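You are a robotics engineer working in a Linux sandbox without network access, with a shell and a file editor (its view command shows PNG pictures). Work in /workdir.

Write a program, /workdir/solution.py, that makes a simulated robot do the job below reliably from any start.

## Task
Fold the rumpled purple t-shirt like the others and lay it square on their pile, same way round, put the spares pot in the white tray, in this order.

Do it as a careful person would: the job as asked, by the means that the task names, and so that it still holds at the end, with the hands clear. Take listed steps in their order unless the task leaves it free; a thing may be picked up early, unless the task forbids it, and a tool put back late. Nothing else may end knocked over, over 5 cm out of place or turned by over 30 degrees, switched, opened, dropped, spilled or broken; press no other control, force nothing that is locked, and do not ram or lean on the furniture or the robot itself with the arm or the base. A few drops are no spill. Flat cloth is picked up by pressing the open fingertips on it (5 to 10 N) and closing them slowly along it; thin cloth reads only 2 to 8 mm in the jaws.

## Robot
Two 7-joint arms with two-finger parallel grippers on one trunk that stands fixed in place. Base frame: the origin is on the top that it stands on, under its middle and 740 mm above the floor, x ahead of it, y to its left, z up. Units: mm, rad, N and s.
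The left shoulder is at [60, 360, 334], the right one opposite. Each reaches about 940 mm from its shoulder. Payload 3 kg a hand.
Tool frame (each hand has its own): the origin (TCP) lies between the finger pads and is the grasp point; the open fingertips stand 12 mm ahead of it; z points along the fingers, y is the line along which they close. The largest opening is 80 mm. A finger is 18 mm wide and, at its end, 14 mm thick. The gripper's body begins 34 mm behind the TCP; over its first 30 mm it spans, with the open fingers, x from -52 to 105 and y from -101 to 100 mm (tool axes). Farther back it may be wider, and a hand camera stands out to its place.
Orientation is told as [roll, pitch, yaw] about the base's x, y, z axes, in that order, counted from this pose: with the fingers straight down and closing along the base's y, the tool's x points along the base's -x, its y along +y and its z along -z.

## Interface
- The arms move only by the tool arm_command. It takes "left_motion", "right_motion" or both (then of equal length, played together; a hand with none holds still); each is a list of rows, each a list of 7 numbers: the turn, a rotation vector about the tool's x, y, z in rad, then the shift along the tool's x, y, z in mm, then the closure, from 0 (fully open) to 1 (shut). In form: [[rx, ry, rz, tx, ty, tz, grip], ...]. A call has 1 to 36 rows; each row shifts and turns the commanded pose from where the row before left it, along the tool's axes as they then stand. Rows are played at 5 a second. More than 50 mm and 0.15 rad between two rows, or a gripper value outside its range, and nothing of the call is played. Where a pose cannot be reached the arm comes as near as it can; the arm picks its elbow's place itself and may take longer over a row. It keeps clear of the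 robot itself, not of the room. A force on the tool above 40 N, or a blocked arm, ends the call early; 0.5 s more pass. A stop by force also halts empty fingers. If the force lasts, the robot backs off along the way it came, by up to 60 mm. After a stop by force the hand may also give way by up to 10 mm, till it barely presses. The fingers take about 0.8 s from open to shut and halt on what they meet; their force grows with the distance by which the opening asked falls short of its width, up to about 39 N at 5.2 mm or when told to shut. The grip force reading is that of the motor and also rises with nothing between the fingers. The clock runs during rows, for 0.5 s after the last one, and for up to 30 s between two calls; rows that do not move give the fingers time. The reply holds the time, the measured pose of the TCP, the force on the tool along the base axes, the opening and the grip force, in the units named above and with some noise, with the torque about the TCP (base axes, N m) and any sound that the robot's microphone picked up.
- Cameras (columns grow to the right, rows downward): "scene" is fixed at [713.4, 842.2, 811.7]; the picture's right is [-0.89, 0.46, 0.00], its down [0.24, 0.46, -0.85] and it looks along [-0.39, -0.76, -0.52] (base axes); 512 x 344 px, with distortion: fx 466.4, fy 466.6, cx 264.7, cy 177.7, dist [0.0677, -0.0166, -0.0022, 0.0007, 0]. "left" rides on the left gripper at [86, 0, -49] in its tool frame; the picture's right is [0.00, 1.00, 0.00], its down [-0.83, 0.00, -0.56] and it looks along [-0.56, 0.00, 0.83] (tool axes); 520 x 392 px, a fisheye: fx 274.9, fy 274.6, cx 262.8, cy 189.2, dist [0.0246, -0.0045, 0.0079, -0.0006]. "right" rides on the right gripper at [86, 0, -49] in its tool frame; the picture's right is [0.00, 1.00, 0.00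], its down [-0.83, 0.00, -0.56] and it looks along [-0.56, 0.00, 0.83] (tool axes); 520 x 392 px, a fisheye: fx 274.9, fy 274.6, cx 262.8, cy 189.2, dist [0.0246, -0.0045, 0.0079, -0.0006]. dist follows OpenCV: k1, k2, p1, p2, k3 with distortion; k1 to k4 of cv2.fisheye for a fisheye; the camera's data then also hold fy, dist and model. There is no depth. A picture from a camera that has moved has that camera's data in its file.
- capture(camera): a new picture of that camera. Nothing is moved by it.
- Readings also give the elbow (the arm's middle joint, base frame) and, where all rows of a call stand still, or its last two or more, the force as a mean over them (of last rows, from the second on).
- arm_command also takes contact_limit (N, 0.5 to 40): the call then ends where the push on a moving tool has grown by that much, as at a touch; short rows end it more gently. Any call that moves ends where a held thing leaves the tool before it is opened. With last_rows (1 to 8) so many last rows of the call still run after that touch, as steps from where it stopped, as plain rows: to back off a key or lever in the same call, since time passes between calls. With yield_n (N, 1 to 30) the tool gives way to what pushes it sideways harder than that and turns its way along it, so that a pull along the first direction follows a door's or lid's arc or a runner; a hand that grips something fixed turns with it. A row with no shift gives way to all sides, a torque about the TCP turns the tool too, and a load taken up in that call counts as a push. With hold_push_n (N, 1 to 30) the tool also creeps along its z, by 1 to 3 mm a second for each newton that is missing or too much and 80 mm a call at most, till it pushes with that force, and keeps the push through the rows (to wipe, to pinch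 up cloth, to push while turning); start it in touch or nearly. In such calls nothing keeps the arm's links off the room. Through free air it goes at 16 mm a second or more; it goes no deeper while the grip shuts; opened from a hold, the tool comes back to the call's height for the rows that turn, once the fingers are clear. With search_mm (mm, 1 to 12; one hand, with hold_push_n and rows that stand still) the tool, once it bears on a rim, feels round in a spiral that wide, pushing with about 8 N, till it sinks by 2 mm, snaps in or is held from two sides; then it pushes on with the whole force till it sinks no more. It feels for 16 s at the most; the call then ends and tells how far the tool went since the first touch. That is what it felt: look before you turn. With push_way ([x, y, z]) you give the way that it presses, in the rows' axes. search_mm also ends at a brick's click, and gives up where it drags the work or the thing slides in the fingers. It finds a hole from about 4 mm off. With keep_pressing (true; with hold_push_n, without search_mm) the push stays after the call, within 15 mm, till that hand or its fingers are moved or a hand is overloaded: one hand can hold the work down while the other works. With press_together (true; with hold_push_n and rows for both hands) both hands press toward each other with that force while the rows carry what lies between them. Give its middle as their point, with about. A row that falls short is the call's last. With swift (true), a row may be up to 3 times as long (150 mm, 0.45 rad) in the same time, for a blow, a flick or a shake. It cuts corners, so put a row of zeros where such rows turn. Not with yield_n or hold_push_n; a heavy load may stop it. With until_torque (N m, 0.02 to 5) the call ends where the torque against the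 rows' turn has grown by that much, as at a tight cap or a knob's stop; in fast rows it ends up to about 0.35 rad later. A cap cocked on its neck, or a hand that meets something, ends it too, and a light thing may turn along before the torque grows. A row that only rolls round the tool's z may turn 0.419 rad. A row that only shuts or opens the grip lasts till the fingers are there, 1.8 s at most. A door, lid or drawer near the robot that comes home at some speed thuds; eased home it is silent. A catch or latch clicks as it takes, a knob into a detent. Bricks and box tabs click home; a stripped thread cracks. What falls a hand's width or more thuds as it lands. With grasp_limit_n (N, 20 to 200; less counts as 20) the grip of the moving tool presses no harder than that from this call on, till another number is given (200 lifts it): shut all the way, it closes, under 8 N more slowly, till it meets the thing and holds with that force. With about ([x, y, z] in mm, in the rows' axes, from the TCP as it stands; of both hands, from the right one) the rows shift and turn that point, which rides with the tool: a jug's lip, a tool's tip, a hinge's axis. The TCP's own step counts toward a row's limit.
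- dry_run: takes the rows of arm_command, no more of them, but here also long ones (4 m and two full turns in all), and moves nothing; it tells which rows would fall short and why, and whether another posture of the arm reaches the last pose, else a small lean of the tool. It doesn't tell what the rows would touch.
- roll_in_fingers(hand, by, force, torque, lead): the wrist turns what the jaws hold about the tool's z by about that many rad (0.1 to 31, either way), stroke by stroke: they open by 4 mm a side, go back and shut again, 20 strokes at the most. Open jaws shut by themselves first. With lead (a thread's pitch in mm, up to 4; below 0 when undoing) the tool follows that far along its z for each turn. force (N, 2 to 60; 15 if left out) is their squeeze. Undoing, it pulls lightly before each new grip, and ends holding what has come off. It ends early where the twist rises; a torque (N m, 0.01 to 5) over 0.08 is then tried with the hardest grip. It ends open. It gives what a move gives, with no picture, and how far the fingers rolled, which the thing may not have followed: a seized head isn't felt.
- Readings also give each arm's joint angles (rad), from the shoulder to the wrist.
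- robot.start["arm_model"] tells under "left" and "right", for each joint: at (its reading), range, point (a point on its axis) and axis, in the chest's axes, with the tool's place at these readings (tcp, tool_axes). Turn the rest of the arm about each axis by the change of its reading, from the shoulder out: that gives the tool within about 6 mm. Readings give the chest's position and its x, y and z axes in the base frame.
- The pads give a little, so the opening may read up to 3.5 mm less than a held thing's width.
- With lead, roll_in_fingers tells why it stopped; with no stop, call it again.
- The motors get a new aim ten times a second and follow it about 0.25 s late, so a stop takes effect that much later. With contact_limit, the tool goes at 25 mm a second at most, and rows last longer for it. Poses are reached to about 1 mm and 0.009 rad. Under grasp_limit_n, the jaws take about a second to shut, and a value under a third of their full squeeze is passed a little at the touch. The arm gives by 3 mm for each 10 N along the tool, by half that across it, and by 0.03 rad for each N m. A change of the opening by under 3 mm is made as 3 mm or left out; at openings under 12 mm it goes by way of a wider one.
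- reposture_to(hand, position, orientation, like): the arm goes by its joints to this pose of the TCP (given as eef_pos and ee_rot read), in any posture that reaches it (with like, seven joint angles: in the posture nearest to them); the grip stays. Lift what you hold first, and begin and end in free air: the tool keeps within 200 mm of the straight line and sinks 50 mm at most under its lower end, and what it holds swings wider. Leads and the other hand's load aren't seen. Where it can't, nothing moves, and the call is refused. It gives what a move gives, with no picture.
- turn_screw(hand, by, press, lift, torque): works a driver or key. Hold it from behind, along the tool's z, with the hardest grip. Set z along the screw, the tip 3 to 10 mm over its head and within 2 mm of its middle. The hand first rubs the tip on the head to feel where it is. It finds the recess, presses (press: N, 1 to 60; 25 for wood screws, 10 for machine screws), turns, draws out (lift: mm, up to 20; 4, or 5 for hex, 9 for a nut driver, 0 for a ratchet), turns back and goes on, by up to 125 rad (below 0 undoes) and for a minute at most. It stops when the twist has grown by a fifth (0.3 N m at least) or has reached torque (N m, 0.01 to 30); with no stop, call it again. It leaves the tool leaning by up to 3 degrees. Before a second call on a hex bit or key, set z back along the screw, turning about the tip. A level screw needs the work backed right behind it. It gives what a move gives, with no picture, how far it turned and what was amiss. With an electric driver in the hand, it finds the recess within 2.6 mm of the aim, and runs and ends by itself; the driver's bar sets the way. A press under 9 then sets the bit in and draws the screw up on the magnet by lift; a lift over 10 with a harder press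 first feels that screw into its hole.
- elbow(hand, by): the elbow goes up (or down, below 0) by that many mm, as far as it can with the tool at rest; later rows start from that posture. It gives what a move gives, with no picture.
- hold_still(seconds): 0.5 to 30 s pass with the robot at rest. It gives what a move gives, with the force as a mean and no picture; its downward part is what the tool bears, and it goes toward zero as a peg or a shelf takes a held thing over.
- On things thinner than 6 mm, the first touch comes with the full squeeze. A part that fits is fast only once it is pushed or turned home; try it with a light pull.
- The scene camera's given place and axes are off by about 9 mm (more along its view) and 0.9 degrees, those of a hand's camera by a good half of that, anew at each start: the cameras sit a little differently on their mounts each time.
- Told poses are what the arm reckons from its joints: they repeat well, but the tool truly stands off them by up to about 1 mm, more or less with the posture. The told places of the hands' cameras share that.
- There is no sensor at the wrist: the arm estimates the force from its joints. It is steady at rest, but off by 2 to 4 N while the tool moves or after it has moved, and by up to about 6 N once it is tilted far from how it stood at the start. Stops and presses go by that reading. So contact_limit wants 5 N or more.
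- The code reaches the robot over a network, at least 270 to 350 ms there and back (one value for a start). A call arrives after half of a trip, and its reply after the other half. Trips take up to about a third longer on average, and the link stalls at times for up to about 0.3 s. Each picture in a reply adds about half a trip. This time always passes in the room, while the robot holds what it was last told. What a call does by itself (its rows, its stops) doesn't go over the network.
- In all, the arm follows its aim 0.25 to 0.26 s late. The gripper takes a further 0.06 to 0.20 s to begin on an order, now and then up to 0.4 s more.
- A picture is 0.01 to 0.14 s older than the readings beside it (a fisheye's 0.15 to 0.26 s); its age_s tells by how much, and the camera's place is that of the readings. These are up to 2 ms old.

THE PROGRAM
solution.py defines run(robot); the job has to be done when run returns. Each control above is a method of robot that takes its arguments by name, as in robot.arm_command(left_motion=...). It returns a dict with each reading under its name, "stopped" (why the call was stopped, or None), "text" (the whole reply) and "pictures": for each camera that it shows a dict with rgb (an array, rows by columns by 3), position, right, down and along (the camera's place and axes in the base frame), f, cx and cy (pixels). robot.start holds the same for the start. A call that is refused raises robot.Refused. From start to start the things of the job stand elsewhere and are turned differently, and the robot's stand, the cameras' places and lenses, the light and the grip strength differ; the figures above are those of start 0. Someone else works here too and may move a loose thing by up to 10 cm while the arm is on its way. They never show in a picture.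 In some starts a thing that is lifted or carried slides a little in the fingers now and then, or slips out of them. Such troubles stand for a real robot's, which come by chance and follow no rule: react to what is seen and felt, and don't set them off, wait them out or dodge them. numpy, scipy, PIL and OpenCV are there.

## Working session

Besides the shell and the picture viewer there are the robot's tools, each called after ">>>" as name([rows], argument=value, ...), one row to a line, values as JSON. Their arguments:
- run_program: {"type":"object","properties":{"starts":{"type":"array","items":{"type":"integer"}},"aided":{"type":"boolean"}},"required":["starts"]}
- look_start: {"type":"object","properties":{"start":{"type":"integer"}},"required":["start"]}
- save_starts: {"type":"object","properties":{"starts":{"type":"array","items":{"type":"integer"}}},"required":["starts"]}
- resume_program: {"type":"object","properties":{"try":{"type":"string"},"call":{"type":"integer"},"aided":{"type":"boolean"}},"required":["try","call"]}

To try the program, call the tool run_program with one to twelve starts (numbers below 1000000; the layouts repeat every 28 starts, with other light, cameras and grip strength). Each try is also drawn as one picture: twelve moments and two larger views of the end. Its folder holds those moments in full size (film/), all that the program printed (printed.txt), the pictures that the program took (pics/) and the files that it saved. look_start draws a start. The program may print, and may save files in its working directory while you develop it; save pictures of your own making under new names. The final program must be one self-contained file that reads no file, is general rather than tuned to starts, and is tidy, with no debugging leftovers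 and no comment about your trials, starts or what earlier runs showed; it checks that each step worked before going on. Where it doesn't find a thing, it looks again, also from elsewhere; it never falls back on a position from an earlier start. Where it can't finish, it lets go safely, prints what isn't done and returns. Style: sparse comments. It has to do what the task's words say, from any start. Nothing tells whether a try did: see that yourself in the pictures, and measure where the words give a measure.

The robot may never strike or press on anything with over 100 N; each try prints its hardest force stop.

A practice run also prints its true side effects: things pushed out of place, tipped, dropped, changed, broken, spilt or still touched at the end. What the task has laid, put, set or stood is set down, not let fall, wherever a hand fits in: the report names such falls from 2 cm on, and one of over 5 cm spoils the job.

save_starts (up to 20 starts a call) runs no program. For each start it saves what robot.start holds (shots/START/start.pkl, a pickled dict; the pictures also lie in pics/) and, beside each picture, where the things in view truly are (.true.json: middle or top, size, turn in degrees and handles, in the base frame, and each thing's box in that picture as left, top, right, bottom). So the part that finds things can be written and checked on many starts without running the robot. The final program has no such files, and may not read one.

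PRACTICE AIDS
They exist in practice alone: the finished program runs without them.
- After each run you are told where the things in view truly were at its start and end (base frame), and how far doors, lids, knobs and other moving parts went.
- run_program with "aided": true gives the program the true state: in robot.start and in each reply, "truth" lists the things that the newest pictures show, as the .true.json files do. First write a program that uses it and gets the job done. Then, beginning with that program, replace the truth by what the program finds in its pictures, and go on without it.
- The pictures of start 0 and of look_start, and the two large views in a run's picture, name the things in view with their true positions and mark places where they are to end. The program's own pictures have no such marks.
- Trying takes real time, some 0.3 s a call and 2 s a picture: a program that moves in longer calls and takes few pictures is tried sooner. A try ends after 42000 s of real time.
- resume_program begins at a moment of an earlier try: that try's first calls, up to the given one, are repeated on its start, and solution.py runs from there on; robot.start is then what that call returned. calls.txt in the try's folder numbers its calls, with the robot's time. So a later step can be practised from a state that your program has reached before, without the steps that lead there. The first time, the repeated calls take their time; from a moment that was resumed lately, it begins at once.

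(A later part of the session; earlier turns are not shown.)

```bash
cd /workdir; for s in 3 14 16 21; do echo "=== $s"; grep -v '^  [lr] ' runs/025_start$s/log.txt | cut -c1-330 | grep -v 'look \(left\|right\) \[\]' | tail -n +10; done
```

```text
=== 3
   calibrate [2.96, -0.6, -2.13] [0.46, -0.01, -0.51] [69.92, -195.87, 8321.82, 16415.19, 41.0, 466.24] 1.26 ['+-+', '+-+', '+-+', '+-+']
   look left [([[334.0, 13.0, 3.0], [273.0, 9.0, 2.0], [275.0, 83.0, 1.0], [270.0, -110.0, 2.0]], [222.0, 0.0, 2.0])]
   skew 0.34
   pile [293.15, 481.75] (array([278.6, 482.6]), 215, 178)
   tray 0.74 [260.0, -352.0]
survey edge 467.0 pile [278.64, 482.61] [1.0, 0.02] side 385.61 end 370.61 pot [69.87, -195.15] mount {'left': [-0.09209038138191425, -3.1500562127213234, -3.110983230332482, -0.0002518382305527206, -0.0036383475211817125, -0.006905426069888523], 'right': [2.9648387371130207, -0.5998642099847225, -2.1284455577381984, 0.008076402
STEP hang
   look left [([[334.0, 13.0, 3.0], [273.0, 9.0, 2.0], [275.0, 83.0, 1.0], [270.0, -110.0, 2.0]], [222.0, 0.0, 2.0])]
   cuff 0.47
   look left [([[334.0, 13.0, 3.0], [273.0, 9.0, 2.0], [275.0, 83.0, 1.0], [270.0, -110.0, 2.0]], [222.0, 0.0, 2.0])]
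   cuff 0.38
cuff [277.34, -118.23] [0.17, 0.99] [275.97, -120.75]
STEP take_hem
   look right [([[358.0, 67.0, 305.0], [423.0, 24.0, 150.0], [338.0, 46.0, 180.0], [385.0, 25.0, 650.0]], [373.0, -41.0, 412.0])]
   look right [([[359.0, 67.0, 305.0], [424.0, 22.0, 150.0], [338.0, 44.0, 180.0], [385.0, 25.0, 650.0]], [374.0, -41.0, 412.0])]
lowest [425.02, 18.38, 152.67] 1.27
STEP lay_diagonal
STEP take_sleeve
   look left [([[203.0, 115.0, 1.0], [216.0, -98.0, 68.0], [414.0, 147.0, 6.0], [188.0, 118.0, 13.0]], [235.0, 330.0, 2.0])]
   cuff 1.65
sleeve [418.17, 135.49] [-0.97, 0.25]
STEP spread
STEP fold_far_side
   look left [([[405.0, -82.0, 8.0], [266.0, -61.0, 6.0], [398.0, 256.0, 11.0], [484.0, 223.0, -96.0]], [342.0, 346.0, 2.0])]
shirt neck [344.19, 355.01] hem [404.0, -82.0] diag 441.08 axis 78.98 near v [-73, -77, -73, -69, -68, -76, -79]
   look left [([[405.0, -82.0, 8.0], [266.0, -61.0, 6.0], [398.0, 256.0, 11.0], [484.0, 223.0, -96.0]], [342.0, 346.0, 2.0])]
tip [475.0, 230.62, -94.48] [475.0, 207.02, -95.08]
STEP fold_in_half
   look left [([[334.0, -58.0, 21.0], [282.0, -70.0, 7.0], [401.0, 256.0, 7.0], [301.0, 278.0, 20.0]], [342.0, 346.0, 2.0])]
strip [293.46, -10.4] 80.05 hem -59.75 -59.75 top 370.2 sides [(-75, 75), (-84, 84), (-84, 87), (-83, 87), (-83, 87), (-88, 91), (-92, 92)]
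   TEXT out of reach ['right hand out of reach, approached as far as the arm can: row 10 (row 10: the arm would meet the other arm; short by 9.0 mm and 0.0 rad)']
d: strip.at(hem, across[hand]) for hand in HANDS}, 14.5)
    ~~~~~~~~~~^^^^^^^^^^^^^^^^^^^^^^^^^^^^^^^^^^^^^^^^^^^^^^^^^^^^^^^^^^^^^
  File "solution.py", line 499, in pinch
    raise Missed("the fingers caught no cloth")
<run_path>.Missed: the fingers caught no cloth

During handling of the above exception, another exception occurred:

Traceback (most recent call last):
  File "solution.py", line 913, in run
    job.fold_shirt()
    ~~~~~~~~~~~~~~^^
  File "solution.py", line 817, in fold_shirt
    step()
    ~~~~^^
  File "solution.py", line 756, in fold_in_half
    arms.go({far: (arms.place(far) + [110, 0, 80],)}, {"right": (self.at(-21, -568, 220),)})
    ~~~~~~~^^^^^^^^^^^^^^^^^^^^^^^^^^^^^^^^^^^^^^^^^^^^^^^^^^^^^^^^^^^^^^^^^^^^^^^^^^^^^^^^^
  File "solution.py", line 465, in go
    raise Setback(f"a move ended early ({ended})")
<run_path>.Setback: a move ended early (out of reach)

=== 14
   calibrate [3.31, 0.93, 3.42] [0.06, -0.31, -0.17] [150.44, -620.84, 293.07, 183.39, 41.0, 472.51] 0.85 ['+++', '+-+', '+-+', '+-+']
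   look left [([[355.0, -222.0, 3.0], [295.0, -234.0, 2.0], [286.0, -161.0, 1.0], [310.0, -352.0, 2.0]], [246.0, -251.0, 2.0])]
   skew 0.34
   pile [293.57, 183.68] (array([278.7, 185.1]), 225, 186)
   tray 0.71 [334.0, -556.0]
survey edge 473.0 pile [278.74, 185.05] [1.0, 0.03] side 88.05 end 73.05 pot [149.33, -621.24] mount {'left': [5.7327692568217685, 2.3738169144260803, 2.1407464676328485, 0.002962200154273924, -0.002120884371417018, 0.0068629396749529115], 'right': [3.310386902780343, 0.9305864660757361, 3.4174648626756765, 0.0009730464908580664
STEP hang
   look left [([[355.0, -222.0, 3.0], [295.0, -234.0, 2.0], [286.0, -161.0, 1.0], [310.0, -352.0, 2.0]], [246.0, -251.0, 2.0])]
   cuff 0.54
   look left [([[355.0, -222.0, 3.0], [295.0, -234.0, 2.0], [286.0, -161.0, 1.0], [310.0, -352.0, 2.0]], [246.0, -251.0, 2.0])]
   cuff 0.88
cuff [320.27, -364.17] [-0.01, 1.0] [321.19, -361.39]
STEP take_hem
   look right [([[403.0, -73.0, 304.0], [416.0, -126.0, 151.0], [310.0, -54.0, 185.0], [391.0, -106.0, 649.0]], [379.0, -107.0, 398.0])]
   look right [([[401.0, -73.0, 304.0], [417.0, -124.0, 151.0], [312.0, -52.0, 185.0], [390.0, -106.0, 649.0]], [378.0, -108.0, 398.0])]
lowest [421.36, -128.86, 154.55] 0.84
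STEP lay_diagonal
   TEXT out of reach ['left hand out of reach, approached as far as the arm can: row 15 (row 15: the arm would meet the other arm; short by 13.0 mm and 0.0 rad)']
 in lay_diagonal
    arms.go({hand: (arms.place(hand) - 60 * UP,) for hand in HANDS},
    ~~~~~~~^^^^^^^^^^^^^^^^^^^^^^^^^^^^^^^^^^^^^^^^^^^^^^^^^^^^^^^^^
            {hand: within_reach(hand, arms.place(hand) - [150, 0, 190], yaw, 30)
            ^^^^^^^^^^^^^^^^^^^^^^^^^^^^^^^^^^^^^^^^^^^^^^^^^^^^^^^^^^^^^^^^^^^^
             for hand, yaw in zip(HANDS, (-90, 90))},
             ^^^^^^^^^^^^^^^^^^^^^^^^^^^^^^^^^^^^^^^^
            {"left": within_reach("left", self.at(-241, -225, 130), -90, 30),
            ^^^^^^^^^^^^^^^^^^^^^^^^^^^^^^^^^^^^^^^^^^^^^^^^^^^^^^^^^^^^^^^^^
             "right": within_reach("right", self.at(-251, -445, 80), 90, 25)}, step=40)
             ^^^^^^^^^^^^^^^^^^^^^^^^^^^^^^^^^^^^^^^^^^^^^^^^^^^^^^^^^^^^^^^^^^^^^^^^^^
  File "solution.py", line 465, in go
    raise Setback(f"a move ended early ({ended})")
<run_path>.Setback: a move ended early (out of reach)

=== 16
   calibrate [-0.76, 4.16, 0.55] [0.24, -0.16, -0.02] [91.02, -84.6, 7151.79, -61454.28, 41.0, 468.83] 1.83 ['+-+', '+-+', '+-+', '+-+']
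   look left [([[330.0, 159.0, 3.0], [272.0, 138.0, 2.0], [253.0, 209.0, 1.0], [304.0, 23.0, 2.0]], [226.0, 115.0, 2.0])]
   skew 0.33
   pile [292.08, 481.62] (array([277.5, 482.6]), 219, 182)
   tray 0.78 [394.0, -276.0]
survey edge 469.0 pile [277.54, 482.55] [1.0, 0.02] side 385.55 end 370.55 pot [91.01, -85.23] mount {'left': [1.0135095514071493, 6.15443504988782, -1.2492239102678788, 0.0016854056969602205, -0.0014403278168781245, 0.009537476490187742], 'right': [-0.7587352106684896, 4.162171445900188, 0.5514707535134725, 0.004111457522306468
STEP hang
   look left [([[330.0, 159.0, 3.0], [272.0, 138.0, 2.0], [253.0, 209.0, 1.0], [304.0, 23.0, 2.0]], [226.0, 115.0, 2.0])]
   cuff 0.87
   look left [([[330.0, 159.0, 3.0], [272.0, 138.0, 2.0], [253.0, 209.0, 1.0], [304.0, 23.0, 2.0]], [226.0, 115.0, 2.0])]
   cuff 0.35
cuff [311.96, 15.5] [-0.15, 0.99] [311.62, 15.21]
STEP take_hem
   look right [([[385.0, 71.0, 306.0], [398.0, 11.0, 152.0], [366.0, 88.0, 181.0], [387.0, 24.0, 649.0]], [331.0, -10.0, 409.0])]
   look right [([[383.0, 69.0, 306.0], [395.0, 9.0, 152.0], [364.0, 86.0, 181.0], [387.0, 24.0, 649.0]], [329.0, -10.0, 410.0])]
lowest [403.36, 8.26, 155.93] 3.17
STEP lay_diagonal
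STEP take_sleeve
   look left [([[204.0, 112.0, 2.0], [217.0, -96.0, 67.0], [424.0, 142.0, 6.0], [181.0, 126.0, 4.0]], [251.0, 327.0, 6.0])]
   cuff 1.43
sleeve [428.91, 128.25] [-0.96, 0.27]
STEP spread
STEP fold_far_side
   look left [([[402.0, -83.0, 8.0], [275.0, -23.0, 6.0], [408.0, 303.0, 8.0], [477.0, 213.0, -114.0]], [364.0, 344.0, 2.0])]
shirt neck [365.59, 355.8] hem [402.0, -88.0] diag 445.29 axis 75.88 near v [-55, -63, -60, -64, -67, -87, -96]
   look left [([[402.0, -83.0, 8.0], [275.0, -23.0, 6.0], [408.0, 303.0, 8.0], [477.0, 213.0, -114.0]], [364.0, 344.0, 2.0])]
tip [477.0, 219.67, -106.82] [477.0, 198.96, -99.99]
STEP fold_in_half
   look left [([[331.0, -53.0, 31.0], [287.0, -31.0, 6.0], [409.0, 303.0, 6.0], [304.0, 284.0, 21.0]], [364.0, 344.0, 2.0])]
strip [299.29, 0.99] 79.07 hem -54.01 -60.1 top 360.89 sides [(-65, 70), (-73, 73), (-72, 81), (-75, 84), (-74, 89), (-90, 94), (-99, 95)]
   TEXT stopped in row 11 (left hand): the force on the tool passed its limit at 49 N (the readings are from after the stop) (hand on the other arm); the commanded pose is now the measured one ['stops so far: 1, the hardest at 49 N', 'stopped in row 11 (left hand): the force on the tool passed its limit at 49 N (the readings are
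h
    raise Missed("the fingers caught no cloth")
<run_path>.Missed: the fingers caught no cloth

During handling of the above exception, another exception occurred:

Traceback (most recent call last):
  File "solution.py", line 913, in run
    job.fold_shirt()
    ~~~~~~~~~~~~~~^^
  File "solution.py", line 817, in fold_shirt
    step()
    ~~~~^^
  File "solution.py", line 756, in fold_in_half
    arms.go({far: (arms.place(far) + [110, 0, 80],)}, {"right": (self.at(-21, -568, 220),)})
    ~~~~~~~^^^^^^^^^^^^^^^^^^^^^^^^^^^^^^^^^^^^^^^^^^^^^^^^^^^^^^^^^^^^^^^^^^^^^^^^^^^^^^^^^
  File "solution.py", line 465, in go
    raise Setback(f"a move ended early ({ended})")
<run_path>.Setback: a move ended early (stopped in row 11 (left hand): the force on the tool passed its limit at 49 N (the readings are from after the stop) (hand on the other arm); the commanded pose is now the measured one)

=== 21
   calibrate [-5.34, 1.23, 1.46] [-0.16, 0.08, 0.32] [105.93, -213.36, 18848.31, 6567.61, 41.0, 473.54] 1.33 ['+-+', '+-+', '+-+', '+-+']
   look left [([[322.0, 189.0, 3.0], [274.0, 150.0, 2.0], [233.0, 211.0, 1.0], [343.0, 53.0, 2.0]], [239.0, 113.0, 2.0])]
   skew 0.33
   pile [293.69, 483.44] (array([279.1, 484.9]), 218, 181)
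   tray 0.78 [322.0, -142.0]
survey edge 473.0 pile [279.1, 484.89] [1.0, 0.02] side 387.89 end 387.89 pot [104.47, -213.01] mount {'left': [1.925032926232438, 0.21560427797660586, -1.1222849020213552, -0.003115016035325443, -0.00320789157943338, -0.0013014566015454013], 'right': [-5.338277499506616, 1.2320052131196135, 1.4583813065052789, -0.00271342172740
STEP hang
   look left [([[322.0, 189.0, 3.0], [274.0, 150.0, 2.0], [233.0, 211.0, 1.0], [343.0, 53.0, 2.0]], [239.0, 113.0, 2.0])]
   cuff 1.11
   look left [([[322.0, 189.0, 3.0], [274.0, 150.0, 2.0], [233.0, 211.0, 1.0], [343.0, 53.0, 2.0]], [239.0, 113.0, 2.0])]
   cuff 0.34
cuff [354.68, 50.49] [-0.49, 0.87] [355.24, 48.59]
STEP take_hem
   look right [([[385.0, 41.0, 306.0], [404.0, 36.0, 153.0], [353.0, 113.0, 184.0], [392.0, 42.0, 649.0]], [341.0, 25.0, 405.0])]
   look right [([[385.0, 42.0, 305.0], [403.0, 38.0, 153.0], [352.0, 115.0, 184.0], [392.0, 42.0, 649.0]], [341.0, 26.0, 405.0])]
lowest [414.02, 31.55, 158.67] 3.24
STEP lay_diagonal
STEP take_sleeve
   look left [([[216.0, 125.0, 1.0], [209.0, -82.0, 65.0], [428.0, 163.0, 8.0], [177.0, 141.0, 1.0]], [251.0, 345.0, 3.0])]
   cuff 1.52
sleeve [435.65, 153.44] [-0.98, 0.2]
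STEP spread
STEP fold_far_side
   look left [([[415.0, -78.0, 8.0], [270.0, -35.0, 5.0], [404.0, 293.0, 13.0], [477.0, 220.0, -120.0]], [370.0, 355.0, 2.0])]
shirt neck [374.5, 367.25] hem [416.0, -80.0] diag 449.17 axis 76.49 near v [-67, -80, -82, -80, -84, -95, -101]
   look left [([[415.0, -78.0, 8.0], [270.0, -35.0, 5.0], [404.0, 293.0, 13.0], [477.0, 220.0, -120.0]], [370.0, 355.0, 2.0])]
tip [481.0, 233.4, -113.17] [481.0, 205.27, -102.79]
STEP fold_in_half
   look left [([[345.0, -45.0, 37.0], [278.0, -41.0, 6.0], [406.0, 294.0, 9.0], [305.0, 287.0, 21.0]], [369.0, 356.0, 2.0])]
strip [303.24, 1.6] 79.29 hem -40.54 -59.66 top 373.62 sides [(-75, 77), (-86, 87), (-88, 88), (-86, 89), (-85, 91), (-95, 96), (-99, 97)]
   TEXT stopped in row 7 (left hand): the force on the tool passed its limit at 71 N (the readings are from after the stop); the commanded pose is now the measured one ['stops so far: 1, the hardest at 71 N', 'stopped in row 7 (left hand): the force on the tool passed its limit at 71 N (the readings are from after the stop); the
st recent call last):
  File "solution.py", line 913, in run
    job.fold_shirt()
    ~~~~~~~~~~~~~~^^
  File "solution.py", line 817, in fold_shirt
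    step()
    ~~~~^^
  File "solution.py", line 752, in fold_in_half
    arms.pinch({hand: strip.at(hem, across[hand]) for hand in HANDS}, 14.5)
    ~~~~~~~~~~^^^^^^^^^^^^^^^^^^^^^^^^^^^^^^^^^^^^^^^^^^^^^^^^^^^^^^^^^^^^^
  File "solution.py", line 496, in pinch
    self.go(level(40, 1), level(21, 2), level(z, 3), {hand: (None, None, SHUT) for hand in spots})
    ~~~~~~~^^^^^^^^^^^^^^^^^^^^^^^^^^^^^^^^^^^^^^^^^^^^^^^^^^^^^^^^^^^^^^^^^^^^^^^^^^^^^^^^^^^^^^^
  File "solution.py", line 465, in go
    raise Setback(f"a move ended early ({ended})")
<run_path>.Setback: a move ended early (stopped in row 7 (left hand): the force on the tool passed its limit at 71 N (the readings are from after the stop); the commanded pose is now the measured one)
```

View /workdir/runs/025_start3/film.png

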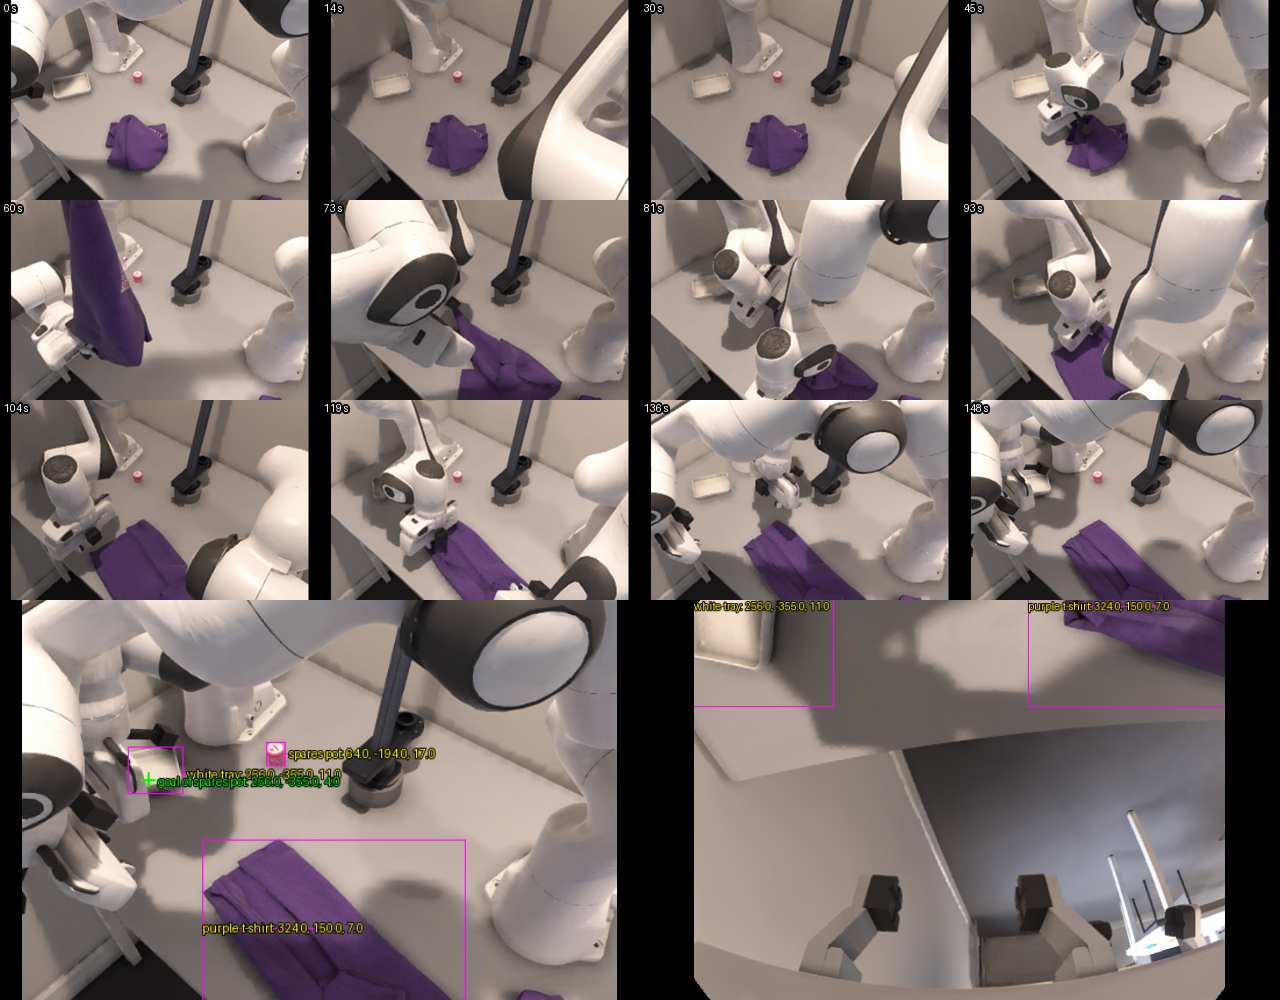

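```bash
cd /workdir; ls -l --time-style=full-iso runs/025_start3/ runs/025_start14/log.txt runs/025_start21/log.txt| head -14; ls runs/025_start3/pics | grep png | tr '\n' ' '; for s in 3 16 21; do echo "== $s"; sed -n '/STEP fold_in_half/,/Traceback\|TEXT/p' runs/025_start$s/log.txt | cut -c1-200; done; echo == 14; sed -n '/STEP lay_diag/,/TEXT/p' runs/025_start14/log.txt | cut -c1-200
```

```text
-rw-r--r-- 1 agent agent  6447 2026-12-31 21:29:21.052914846 +0000 runs/025_start14/log.txt
-rw-r--r-- 1 agent agent 11074 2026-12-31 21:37:00.948044748 +0000 runs/025_start21/log.txt

runs/025_start3/:
total 1380
-rw-r--r-- 1 agent agent    1170 1970-01-01 00:00:00.000000000 +0000 calls.txt
drwxr-xr-x 2 agent agent    4096 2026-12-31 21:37:56.684933692 +0000 film
-rw-r--r-- 1 agent agent 1336288 1970-01-01 00:00:00.000000000 +0000 film.png
-rw-r--r-- 1 agent agent   11340 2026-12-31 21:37:46.984933337 +0000 log.txt
drwxr-xr-x 2 agent agent    4096 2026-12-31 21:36:39.620537549 +0000 pics
-rw-r--r-- 1 agent agent       0 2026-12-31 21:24:43.638335595 +0000 printed.txt
-rw-r--r-- 1 agent agent   46253 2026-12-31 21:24:43.334686723 +0000 solution.py
000_left.png 000_right.png 000_scene.png 002_left.png 003_right.png 006_left.png 007_right.png 009_left.png 010_right.png 013_left.png 014_right.png 017_left.png 022_left.png 025_left.png 032_right.png 034_right.png 043_left.png 055_left.png 059_left.png 068_left.png == 3
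STEP fold_in_half
  l settle t=127.8 [400.2, 147.7, 341.4] q [0.6, -0.1, -0.2, 2.1, 0.2, 1.6, 0.4] None
   look left [([[334.0, -58.0, 21.0], [282.0, -70.0, 7.0], [401.0, 256.0, 7.0], [301.0, 278.0, 20.0]], [342.0, 346.0, 2.0])]
strip [293.46, -10.4] 80.05 hem -59.75 -59.75 top 370.2 sides [(-75, 75), (-84, 84), (-84, 87), (-83, 87), (-83, 87), (-88, 91), (-92, 92)]
  l settle t=133.6 [472.5, -102.5, 169.8] q [0.7, 0.6, 0.1, 1.5, 0.2, 1.4, -2.6] None
  r n=8 t=136.1 [222.2, -58.7, 130.3] off [-0.12, -0.12, 0.3] w 48.3 F [0.1, -0.3, 0.0] q [0.2, -0.3, 1.1, 2.9, 0.4, 0.4, 1.1]
  l n=4 t=137.7 [343.7, -80.2, 70.1] off [-0.24, -0.28, 0.1] w 35.7 F [0.9, 0.2, 0.6] q [0.8, 0.5, 0.1, 2.0, 0.3, 1.0, -2.6]
  r n=4 t=137.7 [222.6, -58.1, 70.2] off [0.28, 0.48, 0.2] w 36.1 F [-1.0, -0.1, 0.0] q [-0.9, -0.2, 2.1, 2.9, 0.1, 0.1, 1.3]
  l n=7 t=141.2 [345.2, -80.0, 18.8] off [1.26, -0.08, 4.3] w 0.0 F [0.4, 2.1, 10.6] q [0.8, 0.7, 0.1, 2.0, 0.3, 0.9, -2.6]
  r n=7 t=141.2 [223.2, -57.5, 17.4] off [0.88, 1.08, 2.9] w 1.5 F [0.0, 1.4, 6.3] q [-1.5, -0.4, 2.7, 2.9, 0.2, -0.1, 1.3]
  l n=4 t=145.1 [343.7, -79.7, 130.5] off [-0.24, 0.22, 0.5] w 47.9 F [0.5, -1.3, -1.0] q [0.8, 0.4, 0.2, 2.0, 0.3, 1.1, -2.6]
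  r n=4 t=145.1 [222.3, -58.9, 130.8] off [-0.02, -0.32, 0.8] w 47.9 F [-0.5, -0.3, -2.0] q [0.1, -0.4, 1.2, 2.9, 0.4, 0.4, 1.1]
  l n=11 t=147.9 [458.0, -80.7, 212.9] off [4.06, -0.78, 2.9] w 47.9 F [9.8, -7.4, 0.7] q [0.7, 0.5, 0.1, 1.6, 0.2, 1.4, -2.6]
  r n=11 t=147.9 [404.7, -171.9, 203.8] off [-41.3, 25.49, -16.2] w 47.9 F [-10.8, 6.7, -0.9] q [-0.1, -0.4, 0.7, 2.8, 0.2, 0.5, 0.5]
   TEXT out of reach ['right hand out of reach, approached as far as the arm can: row 10 (row 10: the arm would meet the other arm; short by 9.0 mm and 0.0 rad)']
== 16
STEP fold_in_half
  l settle t=132.0 [401.7, 147.6, 341.2] q [0.7, -0.1, -0.3, 2.1, 0.2, 1.6, 0.4] None
   look left [([[331.0, -53.0, 31.0], [287.0, -31.0, 6.0], [409.0, 303.0, 6.0], [304.0, 284.0, 21.0]], [364.0, 344.0, 2.0])]
strip [299.29, 0.99] 79.07 hem -54.01 -60.1 top 360.89 sides [(-65, 70), (-73, 73), (-72, 81), (-75, 84), (-74, 89), (-90, 94), (-99, 95)]
  l settle t=137.8 [466.7, -86.3, 170.0] q [0.7, 0.6, 0.1, 1.6, 0.2, 1.4, -2.7] None
  r n=8 t=140.4 [238.3, -42.4, 129.6] off [-0.81, -0.0, -0.4] w 48.0 F [1.3, -1.6, 1.2] q [-0.1, -0.3, 1.3, 2.9, 0.4, 0.4, 1.1]
  l n=4 t=142.1 [338.6, -61.7, 70.1] off [-0.4, -0.01, 0.1] w 35.6 F [1.3, 0.7, 0.1] q [0.8, 0.5, 0.1, 2.1, 0.3, 1.0, -2.7]
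  r n=4 t=142.1 [239.1, -42.1, 69.9] off [-0.01, 0.3, -0.1] w 36.3 F [0.9, -1.9, 0.2] q [-0.9, -0.3, 2.2, 2.8, 0.3, 0.1, 1.1]
  l n=7 t=145.0 [340.1, -62.2, 18.6] off [1.1, -0.51, 4.1] w 2.8 F [-0.3, 2.3, 11.3] q [0.8, 0.6, 0.1, 2.0, 0.3, 0.9, -2.7]
  r n=7 t=145.0 [239.1, -41.4, 16.9] off [-0.01, 1.0, 2.4] w 0.0 F [0.9, -0.8, 8.5] q [-1.4, -0.4, 2.7, 2.8, 0.5, -0.0, 1.0]
  l n=4 t=149.0 [338.7, -61.3, 130.0] off [-0.3, 0.39, 0.0] w 48.0 F [1.1, -1.1, -1.1] q [0.8, 0.4, 0.1, 2.1, 0.3, 1.1, -2.6]
  r n=4 t=149.0 [239.4, -42.4, 129.8] off [0.29, -0.0, -0.2] w 48.0 F [1.5, -0.9, -0.7] q [-0.1, -0.3, 1.4, 2.9, 0.4, 0.4, 1.0]
  l n=11 t=152.1 [460.7, -68.3, 218.1] off [11.7, -6.61, 8.1] w 48.0 F [1.3, 0.3, -0.1] q [0.7, 0.5, 0.1, 1.7, 0.3, 1.4, -2.6]
  r n=11 t=152.1 [406.3, -165.0, 203.0] off [-41.7, 32.45, -17.0] w 48.0 F [0.8, -0.8, -0.1] q [-0.2, -0.4, 0.8, 2.8, 0.3, 0.5, 0.5]
   TEXT stopped in row 11 (left hand): the force on the tool passed its limit at 49 N (the readings are from after the stop) (hand on the other arm); the commanded pose is now the measured one ['stops
== 21
STEP fold_in_half
  l settle t=130.0 [406.3, 164.8, 341.4] q [0.7, -0.1, -0.3, 2.1, 0.2, 1.7, 0.4] None
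   look left [([[345.0, -45.0, 37.0], [278.0, -41.0, 6.0], [406.0, 294.0, 9.0], [305.0, 287.0, 21.0]], [369.0, 356.0, 2.0])]
strip [303.24, 1.6] 79.29 hem -40.54 -59.66 top 373.62 sides [(-75, 77), (-86, 87), (-88, 88), (-86, 89), (-85, 91), (-95, 96), (-99, 97)]
  l settle t=135.8 [484.1, -74.1, 170.2] q [0.7, 0.6, 0.1, 1.6, 0.2, 1.4, -2.7] None
  r n=8 t=138.2 [234.9, -27.1, 130.5] off [-0.7, -0.23, 0.5] w 47.7 F [-1.6, -1.3, -0.3] q [-0.2, -0.4, 1.5, 2.8, 0.6, 0.4, 1.0]
  l n=4 t=140.0 [355.9, -49.4, 70.1] off [0.13, 0.2, 0.1] w 35.5 F [-1.6, 1.2, 0.2] q [0.8, 0.5, 0.1, 2.1, 0.3, 1.0, -2.7]
  r n=4 t=140.0 [234.9, -27.3, 70.9] off [-0.7, -0.43, 0.9] w 35.9 F [-1.9, -0.5, 0.2] q [-0.8, -0.4, 2.1, 2.8, 0.7, 0.2, 0.9]
  l n=7 t=142.8 [357.1, -50.3, 18.2] off [1.33, -0.7, 3.7] w 0.0 F [-1.6, 1.8, 5.9] q [0.7, 0.6, 0.1, 2.0, 0.3, 0.9, -2.7]
  r n=7 t=142.8 [235.3, -25.7, 18.0] off [-0.3, 1.17, 3.5] w 4.1 F [-1.4, -0.5, 2.6] q [-1.2, -0.5, 2.6, 2.7, 0.9, 0.1, 0.7]
   TEXT stopped in row 7 (left hand): the force on the tool passed its limit at 71 N (the readings are from after the stop); the commanded pose is now the measured one ['stops so far: 1, the hardest a
== 14
STEP lay_diagonal
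  l n=16 t=63.2 [432.4, 94.7, 454.9] off [0.4, -0.06, -0.15] w 3.1 F [-1.1, -0.3, 2.3] q [-0.8, 0.9, 1.9, 1.8, -0.4, 1.9, -0.4]
  r n=16 t=63.2 [432.3, -371.6, 330.6] off [0.3, 0.35, 0.6] w 2.4 F [0.6, 4.0, 1.6] q [-1.4, -0.7, 1.2, 2.2, 0.4, 1.7, -2.1]
  l n=15 t=67.0 [234.1, -140.2, 136.3] off [2.1, 11.75, 6.3] w 3.1 F [0.1, 2.3, 1.7] q [-0.1, 1.0, 1.3, 2.1, -0.6, 1.0, -0.0]
  r n=15 t=67.0 [247.9, -371.8, 80.4] off [0.28, 0.15, 0.4] w 2.4 F [2.6, 4.2, -1.1] q [-1.3, -0.7, 1.6, 2.9, 0.8, 1.1, -2.2]
   TEXT out of reach ['left hand out of reach, approached as far as the arm can: row 15 (row 15: the arm would meet the other arm; short by 13.0 mm and 0.0 rad)']
```

```bash
cd /workdir; F=""; for s in 3 16 21; do L=($(ls runs/025_start$s/pics/*_left.png)); n=${#L[@]}; F="$F ${L[$((n-3))]} ${L[$((n-1))]}"; done; echo $F; python3 dev/vz.py /tmp/a.png 2 6 150 500 -200 450 1.0 $F
```

```text
runs/025_start3/pics/055_left.png runs/025_start3/pics/068_left.png runs/025_start16/pics/055_left.png runs/025_start16/pics/068_left.png runs/025_start21/pics/055_left.png runs/025_start21/pics/068_left.png
```

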